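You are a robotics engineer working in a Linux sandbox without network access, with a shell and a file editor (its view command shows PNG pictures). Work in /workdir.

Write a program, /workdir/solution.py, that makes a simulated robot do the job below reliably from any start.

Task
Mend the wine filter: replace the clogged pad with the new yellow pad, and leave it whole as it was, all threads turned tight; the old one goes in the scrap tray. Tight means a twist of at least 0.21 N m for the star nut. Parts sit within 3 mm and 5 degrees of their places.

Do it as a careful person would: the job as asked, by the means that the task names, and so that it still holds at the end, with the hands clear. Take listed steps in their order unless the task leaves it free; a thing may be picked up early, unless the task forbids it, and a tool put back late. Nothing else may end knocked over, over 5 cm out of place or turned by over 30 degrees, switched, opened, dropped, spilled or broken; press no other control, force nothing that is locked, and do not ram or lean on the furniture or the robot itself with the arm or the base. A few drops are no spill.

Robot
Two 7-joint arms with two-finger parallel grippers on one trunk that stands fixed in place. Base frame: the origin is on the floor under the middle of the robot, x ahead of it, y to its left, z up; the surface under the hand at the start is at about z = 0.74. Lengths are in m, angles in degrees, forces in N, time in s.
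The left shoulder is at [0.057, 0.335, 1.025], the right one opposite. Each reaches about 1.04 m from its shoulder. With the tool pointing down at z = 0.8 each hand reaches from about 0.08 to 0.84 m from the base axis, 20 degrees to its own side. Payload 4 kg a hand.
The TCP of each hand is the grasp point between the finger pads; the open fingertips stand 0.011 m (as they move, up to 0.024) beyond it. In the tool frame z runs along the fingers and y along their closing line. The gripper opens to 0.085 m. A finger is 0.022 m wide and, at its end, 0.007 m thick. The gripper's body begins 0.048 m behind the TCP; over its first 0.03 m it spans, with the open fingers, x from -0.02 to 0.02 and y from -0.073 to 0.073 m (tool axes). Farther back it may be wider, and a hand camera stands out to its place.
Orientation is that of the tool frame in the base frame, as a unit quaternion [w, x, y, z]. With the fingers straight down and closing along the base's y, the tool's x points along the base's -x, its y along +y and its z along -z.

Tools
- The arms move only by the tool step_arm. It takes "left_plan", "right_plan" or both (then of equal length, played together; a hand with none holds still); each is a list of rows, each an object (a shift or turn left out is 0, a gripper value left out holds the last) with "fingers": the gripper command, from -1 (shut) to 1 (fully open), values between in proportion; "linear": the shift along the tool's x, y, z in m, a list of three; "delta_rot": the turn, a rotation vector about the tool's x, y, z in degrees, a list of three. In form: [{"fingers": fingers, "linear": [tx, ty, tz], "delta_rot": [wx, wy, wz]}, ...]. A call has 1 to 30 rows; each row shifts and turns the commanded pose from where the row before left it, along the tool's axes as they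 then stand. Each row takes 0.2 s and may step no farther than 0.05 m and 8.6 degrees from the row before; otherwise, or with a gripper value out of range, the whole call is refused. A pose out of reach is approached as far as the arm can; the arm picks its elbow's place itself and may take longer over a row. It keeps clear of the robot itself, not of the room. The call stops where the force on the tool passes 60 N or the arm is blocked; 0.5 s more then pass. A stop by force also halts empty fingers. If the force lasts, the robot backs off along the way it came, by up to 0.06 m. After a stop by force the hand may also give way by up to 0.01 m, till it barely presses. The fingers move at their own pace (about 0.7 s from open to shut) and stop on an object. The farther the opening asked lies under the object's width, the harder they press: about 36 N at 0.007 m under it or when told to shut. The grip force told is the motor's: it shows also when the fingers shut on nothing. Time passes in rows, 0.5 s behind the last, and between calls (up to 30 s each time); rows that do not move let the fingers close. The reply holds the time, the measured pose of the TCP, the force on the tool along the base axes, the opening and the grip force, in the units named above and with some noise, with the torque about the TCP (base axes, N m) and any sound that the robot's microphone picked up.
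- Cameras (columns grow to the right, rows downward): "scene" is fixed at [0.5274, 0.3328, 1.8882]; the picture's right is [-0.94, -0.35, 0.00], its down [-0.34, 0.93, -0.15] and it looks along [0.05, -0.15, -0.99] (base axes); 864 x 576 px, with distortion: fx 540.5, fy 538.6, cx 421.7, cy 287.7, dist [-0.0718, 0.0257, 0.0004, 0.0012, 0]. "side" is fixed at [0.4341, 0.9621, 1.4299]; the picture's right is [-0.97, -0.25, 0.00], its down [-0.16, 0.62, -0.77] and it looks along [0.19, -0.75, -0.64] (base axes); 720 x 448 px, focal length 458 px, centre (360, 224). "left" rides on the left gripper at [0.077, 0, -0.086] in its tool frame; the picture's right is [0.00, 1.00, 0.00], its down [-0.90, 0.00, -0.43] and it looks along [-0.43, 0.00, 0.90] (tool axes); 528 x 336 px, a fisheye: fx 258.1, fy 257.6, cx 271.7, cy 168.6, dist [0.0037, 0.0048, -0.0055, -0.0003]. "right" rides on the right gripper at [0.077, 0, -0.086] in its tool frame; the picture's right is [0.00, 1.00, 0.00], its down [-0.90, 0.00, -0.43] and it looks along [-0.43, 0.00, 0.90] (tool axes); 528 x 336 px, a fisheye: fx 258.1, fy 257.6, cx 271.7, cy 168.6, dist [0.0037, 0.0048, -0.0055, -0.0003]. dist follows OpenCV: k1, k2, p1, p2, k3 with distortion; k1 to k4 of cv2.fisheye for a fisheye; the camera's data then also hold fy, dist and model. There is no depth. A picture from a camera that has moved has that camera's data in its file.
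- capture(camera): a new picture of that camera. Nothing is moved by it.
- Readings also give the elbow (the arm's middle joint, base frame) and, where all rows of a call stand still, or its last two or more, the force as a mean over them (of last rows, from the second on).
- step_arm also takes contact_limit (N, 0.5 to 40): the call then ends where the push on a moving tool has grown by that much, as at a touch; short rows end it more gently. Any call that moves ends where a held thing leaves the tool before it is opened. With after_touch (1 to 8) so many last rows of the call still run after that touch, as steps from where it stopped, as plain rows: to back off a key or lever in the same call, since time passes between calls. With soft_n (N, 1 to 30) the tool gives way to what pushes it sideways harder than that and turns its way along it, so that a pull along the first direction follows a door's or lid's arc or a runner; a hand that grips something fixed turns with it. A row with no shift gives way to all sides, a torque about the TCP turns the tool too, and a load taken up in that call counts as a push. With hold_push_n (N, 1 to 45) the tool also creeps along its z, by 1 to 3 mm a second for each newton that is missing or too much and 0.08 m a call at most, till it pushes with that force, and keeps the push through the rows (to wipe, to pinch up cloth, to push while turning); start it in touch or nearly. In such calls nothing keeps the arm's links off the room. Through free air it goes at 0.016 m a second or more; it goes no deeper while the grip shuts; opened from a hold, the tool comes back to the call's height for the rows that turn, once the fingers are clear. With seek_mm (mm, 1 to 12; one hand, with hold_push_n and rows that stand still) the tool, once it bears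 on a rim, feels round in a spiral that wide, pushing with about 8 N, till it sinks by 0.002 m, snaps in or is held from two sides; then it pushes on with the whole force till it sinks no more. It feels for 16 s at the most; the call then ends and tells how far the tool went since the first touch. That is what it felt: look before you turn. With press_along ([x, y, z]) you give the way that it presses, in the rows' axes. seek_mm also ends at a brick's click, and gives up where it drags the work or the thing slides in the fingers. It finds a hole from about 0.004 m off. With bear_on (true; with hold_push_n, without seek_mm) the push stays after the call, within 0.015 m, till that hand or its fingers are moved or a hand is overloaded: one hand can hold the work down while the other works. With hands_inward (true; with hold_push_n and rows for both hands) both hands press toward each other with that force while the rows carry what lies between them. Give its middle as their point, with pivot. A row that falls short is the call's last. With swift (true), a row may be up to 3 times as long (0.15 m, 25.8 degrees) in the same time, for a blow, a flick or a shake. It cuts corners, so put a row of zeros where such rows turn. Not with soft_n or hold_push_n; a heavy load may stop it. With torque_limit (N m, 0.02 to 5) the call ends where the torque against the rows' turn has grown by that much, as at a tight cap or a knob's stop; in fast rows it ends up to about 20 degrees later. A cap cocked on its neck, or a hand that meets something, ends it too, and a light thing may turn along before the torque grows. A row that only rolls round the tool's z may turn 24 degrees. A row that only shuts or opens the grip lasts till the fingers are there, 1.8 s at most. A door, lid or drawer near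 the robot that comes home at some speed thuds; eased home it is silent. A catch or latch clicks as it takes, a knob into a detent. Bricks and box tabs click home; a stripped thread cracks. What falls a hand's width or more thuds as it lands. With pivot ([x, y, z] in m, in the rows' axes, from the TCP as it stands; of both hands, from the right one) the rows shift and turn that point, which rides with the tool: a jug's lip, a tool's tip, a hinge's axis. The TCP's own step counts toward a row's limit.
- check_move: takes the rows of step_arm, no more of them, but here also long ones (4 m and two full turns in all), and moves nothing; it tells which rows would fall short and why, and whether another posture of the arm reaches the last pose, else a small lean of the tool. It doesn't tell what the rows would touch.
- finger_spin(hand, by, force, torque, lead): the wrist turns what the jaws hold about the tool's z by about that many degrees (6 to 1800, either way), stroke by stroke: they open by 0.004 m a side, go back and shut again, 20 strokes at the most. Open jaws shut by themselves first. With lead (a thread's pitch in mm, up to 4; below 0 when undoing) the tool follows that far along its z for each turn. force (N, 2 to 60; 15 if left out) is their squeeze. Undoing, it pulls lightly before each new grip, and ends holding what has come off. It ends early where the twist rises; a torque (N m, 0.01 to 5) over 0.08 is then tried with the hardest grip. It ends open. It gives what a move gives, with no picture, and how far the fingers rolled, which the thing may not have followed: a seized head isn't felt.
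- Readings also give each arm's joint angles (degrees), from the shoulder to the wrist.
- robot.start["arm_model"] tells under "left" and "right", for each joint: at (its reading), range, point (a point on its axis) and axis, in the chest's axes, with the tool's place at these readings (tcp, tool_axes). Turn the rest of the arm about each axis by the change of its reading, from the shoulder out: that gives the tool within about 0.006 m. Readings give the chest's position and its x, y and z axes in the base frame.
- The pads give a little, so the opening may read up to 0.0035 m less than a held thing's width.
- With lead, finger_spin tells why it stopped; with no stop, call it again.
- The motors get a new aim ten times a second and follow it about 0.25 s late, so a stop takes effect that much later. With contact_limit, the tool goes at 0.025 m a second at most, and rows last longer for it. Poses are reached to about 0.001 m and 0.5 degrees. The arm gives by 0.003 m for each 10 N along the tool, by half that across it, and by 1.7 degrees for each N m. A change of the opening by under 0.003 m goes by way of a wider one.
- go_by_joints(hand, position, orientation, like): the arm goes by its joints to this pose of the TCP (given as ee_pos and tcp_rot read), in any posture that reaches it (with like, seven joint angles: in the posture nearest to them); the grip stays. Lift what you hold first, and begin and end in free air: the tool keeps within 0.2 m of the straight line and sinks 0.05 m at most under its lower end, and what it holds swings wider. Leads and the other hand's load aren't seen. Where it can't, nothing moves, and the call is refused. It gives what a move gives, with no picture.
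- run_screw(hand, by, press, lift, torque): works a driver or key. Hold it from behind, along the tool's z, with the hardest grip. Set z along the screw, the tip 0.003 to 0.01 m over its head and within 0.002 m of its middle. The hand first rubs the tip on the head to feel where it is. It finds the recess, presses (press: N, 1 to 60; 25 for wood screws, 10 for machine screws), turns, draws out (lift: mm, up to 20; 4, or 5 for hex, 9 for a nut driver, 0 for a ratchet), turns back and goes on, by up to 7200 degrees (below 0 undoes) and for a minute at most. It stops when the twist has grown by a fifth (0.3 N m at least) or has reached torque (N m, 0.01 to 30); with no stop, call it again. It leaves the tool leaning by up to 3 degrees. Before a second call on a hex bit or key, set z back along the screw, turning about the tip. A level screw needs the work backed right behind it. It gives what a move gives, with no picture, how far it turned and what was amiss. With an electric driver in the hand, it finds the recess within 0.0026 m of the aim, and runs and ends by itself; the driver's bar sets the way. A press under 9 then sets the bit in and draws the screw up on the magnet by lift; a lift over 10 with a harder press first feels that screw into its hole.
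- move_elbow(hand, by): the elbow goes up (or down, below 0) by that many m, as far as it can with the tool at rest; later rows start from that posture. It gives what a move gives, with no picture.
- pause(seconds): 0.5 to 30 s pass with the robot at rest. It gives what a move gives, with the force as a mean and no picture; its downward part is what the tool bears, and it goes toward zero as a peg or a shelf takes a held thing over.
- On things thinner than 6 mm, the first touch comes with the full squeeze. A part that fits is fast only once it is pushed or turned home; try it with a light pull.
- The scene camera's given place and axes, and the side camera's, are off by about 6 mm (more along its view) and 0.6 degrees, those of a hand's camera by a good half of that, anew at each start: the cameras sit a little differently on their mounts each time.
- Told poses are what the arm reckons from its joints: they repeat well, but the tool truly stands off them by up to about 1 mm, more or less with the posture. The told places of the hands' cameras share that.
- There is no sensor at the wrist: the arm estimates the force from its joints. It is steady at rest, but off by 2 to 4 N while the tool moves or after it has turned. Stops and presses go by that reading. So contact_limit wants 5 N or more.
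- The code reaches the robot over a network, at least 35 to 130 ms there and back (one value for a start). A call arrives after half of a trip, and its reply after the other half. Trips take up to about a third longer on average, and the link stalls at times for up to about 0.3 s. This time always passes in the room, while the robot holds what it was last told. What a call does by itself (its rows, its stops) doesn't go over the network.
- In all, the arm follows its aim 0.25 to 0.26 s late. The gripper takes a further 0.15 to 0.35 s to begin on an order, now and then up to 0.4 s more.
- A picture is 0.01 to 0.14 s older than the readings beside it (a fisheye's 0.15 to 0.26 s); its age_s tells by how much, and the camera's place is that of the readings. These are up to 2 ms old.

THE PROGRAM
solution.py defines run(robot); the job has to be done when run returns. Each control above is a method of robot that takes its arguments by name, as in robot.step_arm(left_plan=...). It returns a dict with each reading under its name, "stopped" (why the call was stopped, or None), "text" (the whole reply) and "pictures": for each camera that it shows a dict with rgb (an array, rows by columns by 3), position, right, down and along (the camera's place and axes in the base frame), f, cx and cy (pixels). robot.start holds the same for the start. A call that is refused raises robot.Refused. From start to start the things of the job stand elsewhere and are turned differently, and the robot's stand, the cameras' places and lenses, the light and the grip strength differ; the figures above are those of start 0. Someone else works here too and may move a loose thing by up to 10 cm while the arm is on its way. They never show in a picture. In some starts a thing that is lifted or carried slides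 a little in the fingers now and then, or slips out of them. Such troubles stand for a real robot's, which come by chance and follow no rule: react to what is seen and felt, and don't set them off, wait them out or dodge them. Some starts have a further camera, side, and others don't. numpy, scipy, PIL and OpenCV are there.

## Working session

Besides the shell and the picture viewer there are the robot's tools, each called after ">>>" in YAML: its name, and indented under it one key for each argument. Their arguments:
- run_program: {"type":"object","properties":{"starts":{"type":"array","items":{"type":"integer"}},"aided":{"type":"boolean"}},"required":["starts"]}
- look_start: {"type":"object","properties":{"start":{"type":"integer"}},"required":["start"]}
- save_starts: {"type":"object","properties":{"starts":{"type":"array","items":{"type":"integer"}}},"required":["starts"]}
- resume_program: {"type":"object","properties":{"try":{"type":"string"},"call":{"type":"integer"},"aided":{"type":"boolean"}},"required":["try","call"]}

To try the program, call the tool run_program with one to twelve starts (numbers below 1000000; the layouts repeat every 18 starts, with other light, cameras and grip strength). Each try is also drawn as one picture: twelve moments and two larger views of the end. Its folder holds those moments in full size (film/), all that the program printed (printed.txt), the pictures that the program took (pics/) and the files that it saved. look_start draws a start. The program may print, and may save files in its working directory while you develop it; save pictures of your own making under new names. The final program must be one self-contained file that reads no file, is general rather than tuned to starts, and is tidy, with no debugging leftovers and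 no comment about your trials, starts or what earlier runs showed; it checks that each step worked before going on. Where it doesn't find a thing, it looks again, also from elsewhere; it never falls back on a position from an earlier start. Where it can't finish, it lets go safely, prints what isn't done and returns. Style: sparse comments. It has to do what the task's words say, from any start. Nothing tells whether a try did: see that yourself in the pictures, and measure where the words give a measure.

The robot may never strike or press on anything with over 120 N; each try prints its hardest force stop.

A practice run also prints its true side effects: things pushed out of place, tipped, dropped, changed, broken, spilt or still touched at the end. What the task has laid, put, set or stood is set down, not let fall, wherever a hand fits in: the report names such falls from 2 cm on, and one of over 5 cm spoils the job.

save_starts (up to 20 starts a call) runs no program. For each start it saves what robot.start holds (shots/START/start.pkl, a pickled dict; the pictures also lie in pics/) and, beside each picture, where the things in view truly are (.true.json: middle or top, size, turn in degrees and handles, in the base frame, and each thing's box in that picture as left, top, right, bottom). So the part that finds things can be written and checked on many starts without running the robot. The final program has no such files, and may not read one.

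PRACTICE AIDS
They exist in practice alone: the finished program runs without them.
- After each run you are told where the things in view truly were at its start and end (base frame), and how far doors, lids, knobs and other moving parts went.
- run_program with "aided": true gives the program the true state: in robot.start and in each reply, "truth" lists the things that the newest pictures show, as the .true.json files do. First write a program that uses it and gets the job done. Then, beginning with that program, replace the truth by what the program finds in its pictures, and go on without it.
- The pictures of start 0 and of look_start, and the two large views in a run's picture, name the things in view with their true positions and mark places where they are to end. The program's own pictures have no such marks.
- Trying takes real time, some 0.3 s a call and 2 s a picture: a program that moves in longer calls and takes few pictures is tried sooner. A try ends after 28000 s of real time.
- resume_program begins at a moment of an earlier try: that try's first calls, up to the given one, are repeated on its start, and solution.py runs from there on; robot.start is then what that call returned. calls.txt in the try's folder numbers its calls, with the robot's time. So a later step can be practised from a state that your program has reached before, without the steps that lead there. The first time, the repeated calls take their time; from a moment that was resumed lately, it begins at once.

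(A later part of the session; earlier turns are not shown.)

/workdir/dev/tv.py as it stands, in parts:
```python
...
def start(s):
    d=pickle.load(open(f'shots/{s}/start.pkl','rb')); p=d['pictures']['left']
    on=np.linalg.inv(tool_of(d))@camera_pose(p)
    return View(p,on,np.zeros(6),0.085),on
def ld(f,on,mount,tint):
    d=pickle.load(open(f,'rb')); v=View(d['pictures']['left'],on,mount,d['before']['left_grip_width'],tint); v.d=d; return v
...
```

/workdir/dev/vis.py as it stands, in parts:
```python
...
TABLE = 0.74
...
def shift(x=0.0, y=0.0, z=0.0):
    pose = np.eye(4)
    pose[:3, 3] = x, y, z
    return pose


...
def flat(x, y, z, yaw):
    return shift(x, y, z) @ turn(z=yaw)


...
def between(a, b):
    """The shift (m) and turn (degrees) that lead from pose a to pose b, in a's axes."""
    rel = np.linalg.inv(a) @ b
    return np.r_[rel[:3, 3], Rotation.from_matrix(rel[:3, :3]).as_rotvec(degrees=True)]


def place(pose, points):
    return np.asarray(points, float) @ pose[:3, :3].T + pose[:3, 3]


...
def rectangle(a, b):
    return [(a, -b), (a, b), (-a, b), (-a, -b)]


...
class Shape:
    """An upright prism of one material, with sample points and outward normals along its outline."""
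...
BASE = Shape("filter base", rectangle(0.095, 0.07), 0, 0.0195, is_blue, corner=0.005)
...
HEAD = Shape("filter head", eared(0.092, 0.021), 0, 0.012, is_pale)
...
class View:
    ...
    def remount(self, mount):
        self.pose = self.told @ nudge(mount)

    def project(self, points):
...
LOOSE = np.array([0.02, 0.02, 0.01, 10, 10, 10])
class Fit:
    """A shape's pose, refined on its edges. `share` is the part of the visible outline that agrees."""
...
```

>>> run_program:
  starts: [0,16,11,5]
  aided: true

```text
start 0: the program ran to its end; ended at 38 s after 34 calls; force stops 0; side effects: none; picture: runs/008_start0/film.png
truly, at the start (base frame, m): filter base middle [0.699, 0.195, 0.78], turned -96.0 degrees; yellow pad middle [0.582, 0.49, 0.764], turned -87.0 degrees; red filter plate middle [0.713, 0.193, 0.786], turned -96.0 degrees; white pad middle [0.713, 0.193, 0.794], turned -96.0 degrees; filter head middle [0.713, 0.193, 0.832], turned -96.0 degrees; star nut middle [0.719, 0.263, 0.821], turned -96.0 degrees; star nut middle [0.706, 0.124, 0.821], turned -96.0 degrees; clogged pad middle [0.713, 0.193, 0.778], turned -96.0 degrees; scrap top [0.624, -0.158, 0.744], turned -98.0 degrees; scrap tray middle [0.624, -0.158, 0.751], turned -98.0 degrees
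truly, at the end (base frame, m): filter base middle [0.699, 0.195, 0.78], turned -96.0 degrees; yellow pad middle [0.582, 0.49, 0.764], turned -87.0 degrees; red filter plate middle [0.713, 0.193, 0.786], turned -96.0 degrees; white pad middle [0.713, 0.193, 0.794], turned -96.0 degrees; filter head middle [0.713, 0.193, 0.832], turned -96.0 degrees; star nut middle [0.719, 0.263, 0.821], turned -96.0 degrees; star nut middle [0.706, 0.124, 0.821], turned -96.0 degrees; clogged pad middle [0.713, 0.193, 0.778], turned -96.0 degrees; scrap top [0.624, -0.158, 0.744], turned -98.0 degrees; wine filter leaflet middle [0.933, 0.233, 0.873], turned -92.0 degrees; muslin middle [0.4, -0.533, 0.759], its own corners [[0.305, -0.573, 0.741], [0.348, -0.5, 0.741], [0.453, -0.509, 0.741], [0.394, -0.604, 0.742]], 23% lying open; blue glass cloth middle [0.575, -0.557, 0.76], its own corners [[0.573, -0.56, 0.741], [0.619, -0.44, 0.758], [0.627, -0.485, 0.771], [0.477, -0.613, 0.741]], 22% lying open; pad board middle [0.656, 0.494, 0.751], turned -87.0 degrees; scrap tray middle [0.624, -0.158, 0.751], turned -98.0 degrees
 T [-0.08, 0.07, 0.06] w 0.0851 0.0  
go t9.4/10 [0.7422 0.1902 0.9298] e [-0.6  0.3 -0.2] [-0.2  0.   0.3] j7 169.5 F [-0.1, 1.0, 1.1] T [-0.24, 0.04, -0.03] w 0.0851 0.1  
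p t10.5/12 [0.7423 0.1905 0.9302] e [-0.5  0.6  0.2] [-0.2 -0.1  0.3] j7 169.4 F [0.3, 0.8, 0.6] T [-0.23, 0.08, -0.04] w 0.0851 0.1  
p t12.6/15 [0.7423 0.1905 0.9301] e [-0.5  0.6  0.1] [-0.2 -0.1  0.3] j7 169.4 F [0.4, 0.8, 1.2] T [-0.23, 0.08, -0.05] w 0.0851 0.1  
go t16.4/19 [0.7159 0.2227 0.9292] e [-0.2 -0.1 -0.8] [ 0.2 -0.  -0.2] j7 79.0 F [1.3, -0.2, -0.9] T [-0.12, -0.2, -0.28] w 0.0851 0.0  
p t17.4/22 [0.7159 0.2228 0.9296] e [-0.2 -0.  -0.4] [ 0.2 -0.1 -0.2] j7 79.1 F [0.6, -0.2, -1.2] T [-0.12, -0.28, -0.28] w 0.0851 0.1  
p t19.6/25 [0.7159 0.2228 0.9295] e [-0.2 -0.  -0.5] [ 0.2 -0.1 -0.2] j7 79.1 F [0.9, -0.8, -1.4] T [-0.04, -0.25, -0.29] w 0.0851 0.2  
go t22.6/30 [0.6825 0.1962 0.9301] e [-0.7  0.1  0.1] [-0.1 -0.3  0.3] j7 -10.5 F [2.3, -3.0, 0.4] T [0.26, -0.31, -0.38] w 0.0851 0.0  
p t23.6/32 [0.6825 0.1962 0.9297] e [-0.7  0.1 -0.3] [-0.1 -0.2  0.2] j7 -10.4 F [2.8, -3.0, 0.7] T [0.26, -0.23, -0.39] w 0.0851 0.0  
p t25.8/35 [0.6825 0.1962 0.9298] e [-0.7  0.1 -0.2] [-0.1 -0.2  0.2] j7 -10.4 F [2.6, -3.1, 0.3] T [0.26, -0.26, -0.38] w 0.0851 0.0  
go t26.8/38 [0.6565 0.2286 0.9694] e [ 0.  -0.5 -0.6] [-0.2 -0.3  0.2] j7 -8.1 F [1.5, -2.1, 0.6] T [-0.02, -0.39, -0.35] w 0.0851 0.0  
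p t27.8/38 [0.6557 0.2283 0.9697] e [-0.8 -0.8 -0.3] [-0.1 -0.2  0.2] j7 -8.2 F [0.9, -1.2, 0.6] T [-0.12, -0.46, -0.38] w 0.0851 0.1  
go t30.8/43 [0.6894 0.2555 0.9006] e [-0.  -0.3  0.6] [ 0.1  0.1 -0.3] j7 76.9 F [1.4, -1.3, -1.0] T [0.03, -0.22, -0.22] w 0.0851 0.1  
p t31.9/44 [0.6895 0.2554 0.9002] e [ 0.1 -0.4  0.2] [ 0.1  0.1 -0.2] j7 76.8 F [1.0, -0.8, -1.7] T [-0.04, -0.27, -0.22] w 0.0851 0.1  
go t34.7/49 [0.7604 0.1952 0.8998] e [-12.3   8.5  -0.2] [-0.  -0.3 11.2] j7 162.5 F [0.7, 0.4, -1.4] T [-0.09, 0.11, 0.0] w 0.0851 0.0  ['left hand out of reach, approached as far as the arm can: row 11 (row 11: joint 4 at its end (1 is at the shoulder); short by 0.006 m and 4.0 degrees)']
p t35.7/50 [0.7604 0.1953 0.8999] e [0.  0.1 0.1] [ 0.  -0.1  0. ] j7 162.3 F [0.8, 0.3, -0.9] T [-0.07, 0.11, 0.0] w 0.0851 0.1  
go t37.0/52 [0.7132 0.1942 1.0003] e [0.2 1.2 0.3] [-0.2 -0.1  0.3] j7 167.7 F [1.0, -1.0, 0.0] T [0.1, 0.09, 0.05] w 0.0851 0.1  
p t38.1/54 [0.7132 0.194  0.9999] e [ 0.2  1.  -0.1] [-0.2  0.   0.4] j7 167.8 F [1.6, -0.3, 0.0] T [-0.04, 0.22, 0.05] w 0.0851 0.0

start 16: the program ran to its end; ended at 39 s after 34 calls; force stops 0; side effects: none; picture: runs/008_start16/film.png
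truly, at the start (base frame, m): filter base middle [0.596, 0.187, 0.78], turned -96.0 degrees; yellow pad middle [0.569, 0.474, 0.764], turned -87.0 degrees; red filter plate middle [0.61, 0.186, 0.786], turned -96.0 degrees; white pad middle [0.61, 0.186, 0.794], turned -96.0 degrees; filter head middle [0.61, 0.186, 0.832], turned -96.0 degrees; star nut middle [0.618, 0.256, 0.821], turned -96.0 degrees; star nut middle [0.602, 0.116, 0.821], turned -96.0 degrees; clogged pad middle [0.61, 0.186, 0.778], turned -96.0 degrees; scrap top [0.625, -0.152, 0.744], turned -68.0 degrees; scrap tray middle [0.625, -0.152, 0.751], turned -68.0 degrees
truly, at the end (base frame, m): filter base middle [0.596, 0.187, 0.78], turned -96.0 degrees; yellow pad middle [0.569, 0.474, 0.764], turned -87.0 degrees; red filter plate middle [0.61, 0.186, 0.786], turned -96.0 degrees; white pad middle [0.61, 0.186, 0.794], turned -96.0 degrees; filter head middle [0.61, 0.186, 0.832], turned -96.0 degrees; star nut middle [0.618, 0.256, 0.821], turned -96.0 degrees; star nut middle [0.602, 0.116, 0.821], turned -96.0 degrees; clogged pad middle [0.61, 0.186, 0.778], turned -96.0 degrees; scrap top [0.625, -0.152, 0.744], turned -68.0 degrees; muslin middle [0.4, -0.533, 0.759], its own corners [[0.305, -0.573, 0.741], [0.348, -0.5, 0.741], [0.453, -0.508, 0.741], [0.394, -0.604, 0.742]], 23% lying open; wine filter leaflet middle [0.942, 0.139, 0.873], turned -84.0 degrees; blue glass cloth middle [0.576, -0.557, 0.76], its own corners [[0.573, -0.56, 0.741], [0.62, -0.44, 0.758], [0.628, -0.485, 0.771], [0.477, -0.613, 0.741]], 22% lying open; pad board middle [0.644, 0.478, 0.751], turned -87.0 degrees; scrap tray middle [0.625, -0.152, 0.751], turned -68.0 degrees
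.7] [ 0.1 -0.  -0.1] j7 134.8 F [0.1, 1.1, -2.1] T [-0.1, -0.1, -0.15] w 0.0851 0.0  
p t6.6/6 [0.5195 0.1501 1.0494] e [-0.5  0.1 -0.6] [ 0.  -0.  -0.1] j7 134.9 F [0.3, 1.3, -0.9] T [-0.25, -0.07, 0.13] w 0.0851 0.0  
go t9.0/9 [0.6401 0.1832 0.9304] e [0.3 0.3 0.4] [ 0.2 -0.  -0.2] j7 151.9 F [0.2, 0.2, -0.5] T [-0.09, 0.07, -0.02] w 0.0851 0.0  
p t10.2/11 [0.64   0.1832 0.9302] e [0.2 0.3 0.2] [ 0.2 -0.  -0.2] j7 151.9 F [0.4, 0.0, -0.5] T [-0.03, 0.08, -0.03] w 0.0851 0.1  
p t12.3/14 [0.64   0.1832 0.9302] e [0.2 0.3 0.2] [ 0.2 -0.  -0.2] j7 151.9 F [0.5, -0.3, -0.7] T [0.08, 0.12, -0.01] w 0.0851 0.0  
go t16.2/18 [0.6131 0.2158 0.9296] e [-0.  -0.  -0.4] [ 0.2  0.1 -0.2] j7 72.1 F [0.4, -2.5, 4.0] T [0.62, -0.03, 0.15] w 0.0851 0.1  
p t17.3/20 [0.6132 0.2158 0.9298] e [ 0.1 -0.  -0.2] [ 0.2 -0.  -0.2] j7 72.1 F [0.6, -2.5, 3.3] T [0.57, 0.01, 0.14] w 0.0851 0.1  
p t19.5/24 [0.6132 0.2158 0.9298] e [ 0.1 -0.  -0.2] [ 0.2 -0.  -0.2] j7 72.1 F [0.5, -2.5, 3.5] T [0.55, 0.0, 0.14] w 0.0851 0.1  
go t22.6/27 [0.5793 0.1896 0.93  ] e [-0.9  0.5 -0. ] [-0.2  0.2 -0.1] j7 -10.7 F [-0.3, -2.7, 6.0] T [0.66, -0.25, 0.29] w 0.0851 0.0  
p t23.7/30 [0.5794 0.1897 0.93  ] e [-0.8  0.6 -0. ] [-0.2  0.2 -0.3] j7 -10.5 F [-0.3, -2.9, 6.0] T [0.65, -0.27, 0.22] w 0.0851 0.1  
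p t25.9/33 [0.5794 0.1897 0.93  ] e [-0.8  0.6 -0. ] [-0.2  0.2 -0.3] j7 -10.5 F [-0.3, -3.3, 6.0] T [0.78, -0.28, 0.27] w 0.0851 0.0  
go t27.0/36 [0.5524 0.2222 0.9694] e [-1.1  0.1 -0.6] [-0.2  0.1 -0.3] j7 -7.5 F [0.4, -3.3, 6.2] T [0.74, -0.36, 0.06] w 0.0851 0.0  
p t28.0/37 [0.5532 0.2225 0.9692] e [-0.3  0.4 -0.8] [-0.2  0.2 -0.3] j7 -7.6 F [0.3, -3.1, 6.8] T [0.62, -0.41, 0.17] w 0.0851 0.1  
go t31.2/41 [0.5861 0.2492 0.8999] e [-0.3  0.4 -0.1] [ 0.2 -0.  -0.2] j7 72.8 F [-1.7, -3.6, 3.8] T [0.7, -0.64, 0.04] w 0.0851 0.0  
p t32.3/42 [0.586  0.2492 0.9004] e [-0.4  0.4  0.4] [ 0.2 -0.  -0. ] j7 72.8 F [-0.9, -4.2, 3.1] T [0.8, -0.51, 0.06] w 0.0851 0.1  
go t35.4/47 [0.669  0.1798 0.8997] e [-0.7  0.1 -0.3] [0.  0.2 0. ] j7 153.8 F [1.2, -0.8, 0.3] T [0.11, 0.21, -0.04] w 0.0851 0.0  
p t36.4/49 [0.669  0.1798 0.9   ] e [-0.7  0.1  0. ] [0.1 0.2 0.3] j7 153.5 F [0.6, -0.4, -0.1] T [0.01, 0.13, -0.11] w 0.0851 0.2  
go t37.7/51 [0.6092 0.1865 0.9999] e [-0.8  0.5 -0.1] [ 0.1 -0.   0.2] j7 151.9 F [0.5, -0.6, -1.4] T [0.07, 0.03, 0.07] w 0.0851 0.1  
p t38.8/52 [0.6095 0.186  0.9996] e [-0.5  0.  -0.4] [0.1 0.2 0.2] j7 151.9 F [0.1, -0.6, -1.2] T [-0.02, -0.1, 0.06] w 0.0851 0.0

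start 11: the program ran to its end; ended at 38 s after 34 calls; force stops 0; side effects: none; picture: runs/008_start11/film.png
truly, at the start (base frame, m): filter base middle [0.663, 0.169, 0.78], turned -115.0 degrees; yellow pad middle [0.519, 0.47, 0.764], turned -91.0 degrees; red filter plate middle [0.675, 0.164, 0.786], turned -115.0 degrees; white pad middle [0.675, 0.164, 0.794], turned -115.0 degrees; filter head middle [0.675, 0.164, 0.832], turned -115.0 degrees; star nut middle [0.705, 0.227, 0.821], turned -115.0 degrees; star nut middle [0.646, 0.1, 0.821], turned -115.0 degrees; clogged pad middle [0.675, 0.164, 0.778], turned -115.0 degrees; scrap top [0.531, -0.149, 0.744], turned -94.0 degrees; scrap tray middle [0.531, -0.149, 0.751], turned -94.0 degrees; pad board middle [0.594, 0.469, 0.751], turned -91.0 degrees
truly, at the end (base frame, m): filter base middle [0.663, 0.169, 0.78], turned -115.0 degrees; yellow pad middle [0.519, 0.47, 0.764], turned -91.0 degrees; red filter plate middle [0.675, 0.164, 0.786], turned -115.0 degrees; white pad middle [0.675, 0.164, 0.794], turned -115.0 degrees; filter head middle [0.675, 0.164, 0.832], turned -115.0 degrees; star nut middle [0.705, 0.227, 0.821], turned -115.0 degrees; star nut middle [0.646, 0.1, 0.821], turned -115.0 degrees; clogged pad middle [0.675, 0.164, 0.778], turned -115.0 degrees; scrap top [0.531, -0.149, 0.744], turned -94.0 degrees; wine filter leaflet middle [0.901, 0.153, 0.873], turned -93.0 degrees; muslin middle [0.35, -0.533, 0.759], its own corners [[0.255, -0.573, 0.741], [0.298, -0.5, 0.741], [0.403, -0.509, 0.741], [0.344, -0.604, 0.742]], 23% lying open; blue glass cloth middle [0.525, -0.557, 0.76], its own corners [[0.523, -0.56, 0.741], [0.569,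 -0.44, 0.758], [0.577, -0.485, 0.771], [0.427, -0.613, 0.741]], 22% lying open; pad board middle [0.594, 0.469, 0.751], turned -91.0 degrees; scrap tray middle [0.531, -0.149, 0.751], turned -94.0 degrees
5] j7 163.6 F [1.7, 1.4, 3.0] T [-0.37, 0.18, -0.05] w 0.0852 0.1  ['left hand out of reach, approached as far as the arm can: row 6 (row 6: joint 1 at its end (1 is at the shoulder); short by 0.012 m and 2.0 degrees)']
p t10.7/13 [0.6925 0.153  0.9369] e [0.  0.1 0.1] [0. 0. 0.] j7 163.6 F [1.8, 2.1, 3.0] T [-0.43, 0.19, -0.07] w 0.0852 0.0  
p t12.8/16 [0.6925 0.1529 0.9369] e [0.  0.  0.1] [0. 0. 0.] j7 163.6 F [2.0, 2.0, 2.9] T [-0.41, 0.21, -0.06] w 0.0852 0.0  
go t15.9/21 [0.687  0.1913 0.9303] e [-0.7  0.1  0.3] [0.3 0.  0.3] j7 76.0 F [-2.0, 2.5, 1.3] T [-0.24, -0.15, 0.17] w 0.0852 0.0  
p t17.0/23 [0.6871 0.1911 0.9301] e [-0.6 -0.1  0.1] [0.1 0.1 0.3] j7 76.1 F [-1.4, 1.7, 1.3] T [-0.13, -0.05, 0.14] w 0.0852 0.0  
p t19.2/26 [0.6871 0.1911 0.9302] e [-0.6 -0.1  0.2] [0.1 0.1 0.3] j7 76.1 F [-1.3, 1.0, 1.4] T [-0.03, -0.03, 0.12] w 0.0852 0.1  
go t22.2/31 [0.6477 0.1769 0.9305] e [-0.1  0.2  0.5] [ 0.2 -0.   0.2] j7 -19.8 F [-2.8, 1.0, 0.6] T [0.16, 0.01, 0.27] w 0.0852 0.1  
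p t23.4/33 [0.6475 0.1764 0.93  ] e [-0.3 -0.3 -0. ] [ 0.1 -0.  -0.1] j7 -19.6 F [-2.8, 0.7, 1.3] T [0.17, 0.0, 0.28] w 0.0852 0.1  
p t25.5/36 [0.6475 0.1764 0.9301] e [-0.3 -0.3  0.1] [ 0.1 -0.  -0.1] j7 -19.6 F [-3.0, 0.9, 1.1] T [0.14, -0.04, 0.26] w 0.0852 0.2  
go t26.6/39 [0.633  0.2159 0.9702] e [-0.3 -0.6  0.2] [-0.  -0.1 -0.1] j7 -17.5 F [-4.2, 1.6, 0.6] T [0.05, -0.39, 0.21] w 0.0852 0.0  
p t27.6/40 [0.6332 0.2159 0.9698] e [-0.1 -0.6 -0.2] [ 0.1 -0.  -0.1] j7 -17.5 F [-3.6, 1.8, 1.9] T [-0.02, -0.26, 0.27] w 0.0852 0.1  
go t30.6/44 [0.6731 0.2303 0.8996] e [-0.1 -0.8 -0.4] [-0.3  0.3  0.3] j7 73.3 F [-2.5, 2.9, 1.9] T [-0.33, -0.15, 0.27] w 0.0852 0.1  
p t31.7/46 [0.6731 0.2302 0.9006] e [-0.1 -0.9  0.6] [0.1 0.1 0.4] j7 73.1 F [-0.8, 3.0, 1.1] T [-0.34, 0.04, 0.2] w 0.0852 0.1  
go t34.2/50 [0.7114 0.1686 0.9002] e [-18.   30.    0.2] [-0.2  0.4 28.6] j7 141.0 F [0.9, 1.6, 2.4] T [-0.23, 0.17, 0.03] w 0.0852 0.1  ['left hand out of reach, approached as far as the arm can: row 9 (row 9: joint 1 at its end (1 is at the shoulder); short by 0.008 m and 6.0 degrees)']
p t35.2/50 [0.7113 0.1685 0.9001] e [-0.1 -0.1 -0.1] [0.  0.  0.1] j7 140.9 F [0.8, 1.6, 2.9] T [-0.23, 0.2, 0.04] w 0.0852 0.0  
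go t36.7/53 [0.6745 0.1641 0.9995] e [-0.5  0.1 -0.5] [-0.1 -0.4  0. ] j7 167.3 F [3.7, 1.2, 2.9] T [-0.17, 0.56, -0.25] w 0.0852 0.1  
p t37.8/55 [0.6744 0.1636 0.9994] e [-0.6 -0.4 -0.6] [-0.1 -0.4  0. ] j7 167.3 F [3.3, 2.2, 3.1] T [-0.32, 0.51, -0.2] w 0.0852 0.0

start 5: the program ran to its end; ended at 36 s after 34 calls; force stops 0; side effects: none; picture: runs/008_start5/film.png
truly, at the start (base frame, m): filter base middle [0.644, 0.177, 0.78], turned -112.0 degrees; yellow pad middle [0.609, 0.46, 0.764], turned -87.0 degrees; red filter plate middle [0.656, 0.172, 0.786], turned -112.0 degrees; white pad middle [0.656, 0.172, 0.794], turned -112.0 degrees; filter head middle [0.656, 0.172, 0.832], turned -112.0 degrees; star nut middle [0.682, 0.237, 0.821], turned -112.0 degrees; star nut middle [0.631, 0.107, 0.821], turned -112.0 degrees; clogged pad middle [0.656, 0.172, 0.778], turned -112.0 degrees; scrap top [0.625, -0.166, 0.744], turned -108.0 degrees; scrap tray middle [0.625, -0.166, 0.751], turned -108.0 degrees; pad board middle [0.684, 0.464, 0.751], turned -87.0 degrees
truly, at the end (base frame, m): filter base middle [0.644, 0.177, 0.78], turned -112.0 degrees; yellow pad middle [0.609, 0.46, 0.764], turned -87.0 degrees; red filter plate middle [0.656, 0.172, 0.786], turned -112.0 degrees; white pad middle [0.656, 0.172, 0.794], turned -112.0 degrees; filter head middle [0.656, 0.172, 0.832], turned -112.0 degrees; star nut middle [0.682, 0.237, 0.821], turned -112.0 degrees; star nut middle [0.631, 0.107, 0.821], turned -112.0 degrees; clogged pad middle [0.656, 0.172, 0.778], turned -112.0 degrees; scrap top [0.625, -0.166, 0.744], turned -108.0 degrees; muslin middle [0.4, -0.533, 0.759], its own corners [[0.305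, -0.573, 0.741], [0.348, -0.5, 0.741], [0.453, -0.508, 0.741], [0.394, -0.604, 0.742]], 23% lying open; wine filter leaflet middle [0.966, 0.196, 0.873], turned -91.0 degrees; blue glass cloth middle [0.576, -0.557, 0.76], its own corners [[0.573, -0.56, 0.741], [0.62, -0.44, 0.758], [0.628, -0.485, 0.771], [0.477, -0.613, 0.741]], 22% lying open; pad board middle [0.684, 0.464, 0.751], turned -87.0 degrees; scrap tray middle [0.625, -0.166, 0.751], turned -108.0 degrees
0.1] [ 0.1  0.1 -0.3] j7 137.1 F [-0.3, 1.1, 2.2] T [0.07, 0.17, -0.02] w 0.0851 0.1  
p t5.9/5 [0.52   0.1498 1.0502] e [ 0.  -0.2  0.2] [ 0.   0.1 -0.3] j7 137.2 F [-0.3, 1.0, 2.4] T [0.12, 0.15, -0.04] w 0.0851 0.1  
go t7.7/9 [0.6835 0.16   0.9302] e [-0.3 -0.8  0.2] [-0.2  0.4 -0.1] j7 172.0 F [-0.5, 0.3, 2.3] T [0.14, -0.01, 0.25] w 0.0851 0.1  
p t8.8/11 [0.6838 0.1609 0.9301] e [-0.   0.1  0.1] [-0.1  0.2  0.1] j7 171.8 F [-0.5, 0.5, 1.9] T [0.12, -0.02, 0.3] w 0.0851 0.0  
p t10.9/14 [0.6838 0.1608 0.9301] e [-0.   0.   0.1] [-0.1  0.2  0.1] j7 171.8 F [-0.4, 0.5, 2.0] T [0.12, 0.01, 0.28] w 0.0851 0.0  
go t14.0/19 [0.667  0.1997 0.9294] e [-0.2 -0.1 -0.6] [-0.1  0.1  0.1] j7 88.9 F [-2.6, -0.4, -0.2] T [0.17, -0.4, 0.09] w 0.0851 0.1  
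p t15.2/21 [0.6672 0.2    0.9297] e [-0.   0.2 -0.3] [-0.1  0.1 -0. ] j7 89.0 F [-3.0, -0.1, -0.9] T [0.15, -0.4, 0.05] w 0.0851 0.0  
p t17.3/24 [0.6672 0.2    0.9297] e [-0.   0.2 -0.3] [-0.1  0.1 -0. ] j7 89.0 F [-3.0, 0.1, -1.0] T [0.1, -0.39, 0.09] w 0.0851 0.1  
go t20.3/29 [0.6277 0.1832 0.9298] e [-0.5 -0.  -0.2] [-0. -0. -0.] j7 4.4 F [-3.6, 0.8, -3.0] T [0.03, -0.51, 0.0] w 0.0851 0.0  
p t21.4/32 [0.6276 0.1837 0.9303] e [-0.6  0.5  0.3] [-0.  -0.   0.1] j7 4.4 F [-3.5, 0.6, -2.9] T [0.05, -0.53, 0.0] w 0.0851 0.1  
p t23.5/34 [0.6275 0.1837 0.9302] e [-0.7  0.5  0.2] [-0.  -0.   0.1] j7 4.4 F [-3.5, 0.7, -2.9] T [0.07, -0.52, 0.01] w 0.0851 0.0  
go t24.5/37 [0.6113 0.2221 0.9697] e [-0.3 -0.2 -0.3] [-0.  -0.1  0.1] j7 7.9 F [-3.8, 1.1, -3.8] T [0.2, -0.45, -0.02] w 0.0851 0.0  
p t25.6/38 [0.6115 0.2223 0.9695] e [-0.1  0.  -0.5] [0.  0.  0.1] j7 7.9 F [-3.8, 0.9, -3.3] T [0.15, -0.38, 0.03] w 0.0851 0.0  
go t28.7/42 [0.6506 0.2392 0.9007] e [-0.1  0.3  0.7] [ 0.2 -0.  -0. ] j7 89.8 F [-2.0, -0.4, -0.3] T [0.31, -0.3, 0.0] w 0.0851 0.1  
p t29.7/44 [0.6506 0.239  0.9005] e [-0.1  0.1  0.5] [ 0.1  0.1 -0. ] j7 89.8 F [-2.0, -0.3, -0.3] T [0.27, -0.3, 0.01] w 0.0851 0.0  
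go t32.8/48 [0.7105 0.1496 0.9003] e [-1.1  0.1  0.3] [ 0.   0.1 -0.4] j7 174.5 F [0.1, 2.0, 1.0] T [-0.09, 0.17, 0.06] w 0.0851 0.1  
p t33.8/49 [0.7105 0.1501 0.9003] e [-1.1  0.6  0.3] [ 0.1 -0.  -0.1] j7 174.3 F [-0.6, 2.4, 0.8] T [-0.12, 0.1, 0.11] w 0.0851 0.1  
go t35.0/52 [0.6555 0.1725 0.9997] e [-0.5  0.5 -0.3] [ 0.1 -0.1 -0.1] j7 172.1 F [-1.9, 1.6, 0.8] T [0.06, -0.19, 0.19] w 0.0851 0.0  
p t36.1/53 [0.6558 0.1722 1.0002] e [-0.2  0.2  0.2] [ 0.1 -0.  -0.1] j7 172.2 F [-2.7, 1.4, 1.4] T [0.13, -0.25, 0.15] w 0.0851 0.1
```

```bash
cd /workdir; cat > dev/t2.py <<'E'
from tv import *
from scipy.optimize import least_squares
for s in (16,0,11,5):
    v0,on=start(s); R=f'runs/008_start{s}/'
    V=[ld(R+f'v{j}.pkl',on,np.zeros(6),v0.table_tint) for j in range(7)]
    c=[t for t in V[0].d['truth'] if t['name']=='filter head'][0]
    g=flat(*c['centre'][:2],TABLE,c['yaw'])
    E=[]
    for v in V:
        f=Fit(BASE,v,g,LOOSE*[1,1,.5,.03,.03,1]); h=Fit(HEAD,v,f.pose@shift(z=0.062),LOOSE*[.1,.1,.5,.01,.01,.02])
        E.append((f,h))
    def res(x,show=False):
        out=[]
        B=g@flat(x[6]*1e-3,x[7]*1e-3,0,x[8])
        for v,(f,h) in zip(V,E):
            v.remount(np.r_[x[:3]*1e-3,x[3:6]])
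            e=f.edges; P=e.points.copy(); top=P[:,2]>0.01; P[:,2]=x[9]*1e-3
            P[:,0]+=np.sign(P[:,0])*(np.abs(P[:,0])>0.094)*x[10]*1e-3; P[:,1]+=np.sign(P[:,1])*(np.abs(P[:,1])>0.069)*x[10]*1e-3
            r1=(np.sum((v.project(place(B,P))-e.pixels)*e.normal,1)+x[11])[top]
            e=h.edges; P=e.points.copy(); top=P[:,2]>0.01; P[:,2]=0.068
            r2=(np.sum((v.project(place(B,P))-e.pixels)*e.normal,1)+x[12])[top]
            out+=[r1,r2]
        if show: print('   rms',[round(1.48*np.median(np.abs(o)),2) for o in out])
        return np.r_[np.concatenate(out),x[11]*3,x[12]*3]
    x=least_squares(res,np.r_[np.zeros(9),16,0,0,0],loss='cauchy',f_scale=1).x
    print(s,'mount',x[:6],'pose',x[6:9],'top,grow',x[9:11],'bias',x[11:]); res(x,1)
    m=np.r_[x[:3]*1e-3,x[3:6]]; np.save(f'dev/mount{s}.npy',m)
    B=g@flat(x[6]*1e-3,x[7]*1e-3,0,x[8])
    sh=Shape('b',rectangle(0.095+x[10]*1e-3,0.07+x[10]*1e-3),0,x[9]*1e-3,is_blue,corner=0.005)
    for j in range(7):
        o=[]
        for k in ('uvw' if j<3 else 'v'):
            v=ld(R+f'{k}{j}.pkl',on,m,v0.table_tint); f=Fit(sh,v,B); d=f.pose[:2,3]-B[:2,3]; o.append('%s %5.2f %5.2f %5.2f'%(k,*(d*1e3),between(B,f.pose)[5]))
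        print('   ',j,' | '.join(o))
E
python3 dev/t2.py
```

```text
16 mount [ 2.62  0.7  -8.53 -0.49  0.22 -0.51] pose [ 0.06 -0.42 -0.08] top,grow [22.74 -0.41] bias [ 0.07 -0.42]
   rms [np.float64(0.2), np.float64(0.31), np.float64(0.15), np.float64(0.21), np.float64(0.19), np.float64(0.33), np.float64(0.23), np.float64(0.26), np.float64(0.4), np.float64(0.6), np.float64(0.27), np.float64(0.48), np.float64(0.32), np.float64(0.41)]
    0 u -0.11 -0.05  0.04 | v -0.23  0.05  0.04 | w -0.26  0.14  0.06
    1 u -0.15  0.01 -0.07 | v  0.01 -0.09 -0.04 | w -0.02 -0.07 -0.04
    2 u -0.13  0.03 -0.09 | v  0.00 -0.11  0.05 | w -0.00 -0.11  0.05
    3 v -0.07  0.05 -0.07
    4 v  0.21  0.20 -0.05
    5 v -1.08  0.18 -0.09
    6 v  0.58 -0.11  0.01
0 mount [-0.89 -0.03 -6.41  0.1   0.05  0.13] pose [-0.88 -0.91  0.39] top,grow [22.84 -0.13] bias [-0.01 -0.23]
   rms [np.float64(0.25), np.float64(0.42), np.float64(0.17), np.float64(0.22), np.float64(0.16), np.float64(0.25), np.float64(0.13), np.float64(0.57), np.float64(0.27), np.float64(0.42), np.float64(0.19), np.float64(0.26), np.float64(0.22), np.float64(0.29)]
    0 u  1.38  0.28  0.02 | v  0.02 -0.13  0.04 | w -0.01 -0.12  0.02
    1 u  0.03 -0.45 -0.02 | v  0.04 -0.16  0.01 | w  0.05 -0.16  0.00
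    2 u -0.54  0.44  0.34 | v -0.02  0.07  0.01 | w  0.01  0.07  0.02
    3 v  0.10 -0.07  0.06
    4 v  0.13  0.06 -0.12
    5 v -0.14 -0.17  0.03
    6 v  0.36  0.09  0.03
11 mount [ 1.47  2.12 -0.18  0.14 -0.04  0.33] pose [ 0.23  0.2  -0.53] top,grow [21.68  0.21] bias [-0.01 -0.25]
   rms [np.float64(0.22), np.float64(0.63), np.float64(0.21), np.float64(0.24), np.float64(0.25), np.float64(0.37), np.float64(0.15), np.float64(0.22), np.float64(0.25), np.float64(0.73), np.float64(0.12), np.float64(0.4), np.float64(0.41), np.float64(0.55)]
    0 u -0.01  0.09  0.01 | v -0.04  0.16  0.00 | w -0.05  0.14  0.00
    1 u  0.22  0.59  0.18 | v -0.13 -0.04 -0.01 | w -0.13 -0.04 -0.00
    2 u -0.41 -0.61 -0.12 | v -0.09  0.05 -0.01 | w -0.08  0.05 -0.02
    3 v -0.02  0.03 -0.03
    4 v  0.07 -0.17 -0.06
    5 v -0.05 -0.05 -0.04
    6 v -0.16 -0.20  0.01
5 mount [ 0.24  2.72 -5.59 -0.27  0.06 -0.21] pose [0.09 0.65 0.7 ] top,grow [23.01 -0.35] bias [ 0.15 -0.15]
   rms [np.float64(0.2), np.float64(0.46), np.float64(0.21), np.float64(0.26), np.float64(0.19), np.float64(0.52), np.float64(0.15), np.float64(0.26), np.float64(0.14), np.float64(0.46), np.float64(0.37), np.float64(0.44), np.float64(0.19), np.float64(0.64)]
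    0 u  0.53 -1.46 -0.05 | v -0.05 -0.06 -0.02 | w -0.11 -0.03 -0.03
    1 u  0.32  0.03 -0.04 | v  0.07 -0.10 -0.03 | w  0.08 -0.10 -0.03
    2 u  0.31 -0.99  0.40 | v  0.13 -0.07 -0.02 | w  0.11 -0.12 -0.02
    3 v -0.08 -0.08  0.04
    4 v  0.04  0.19  0.01
    5 v -0.35 -0.12  0.00
    6 v  0.34  0.05  0.02
```

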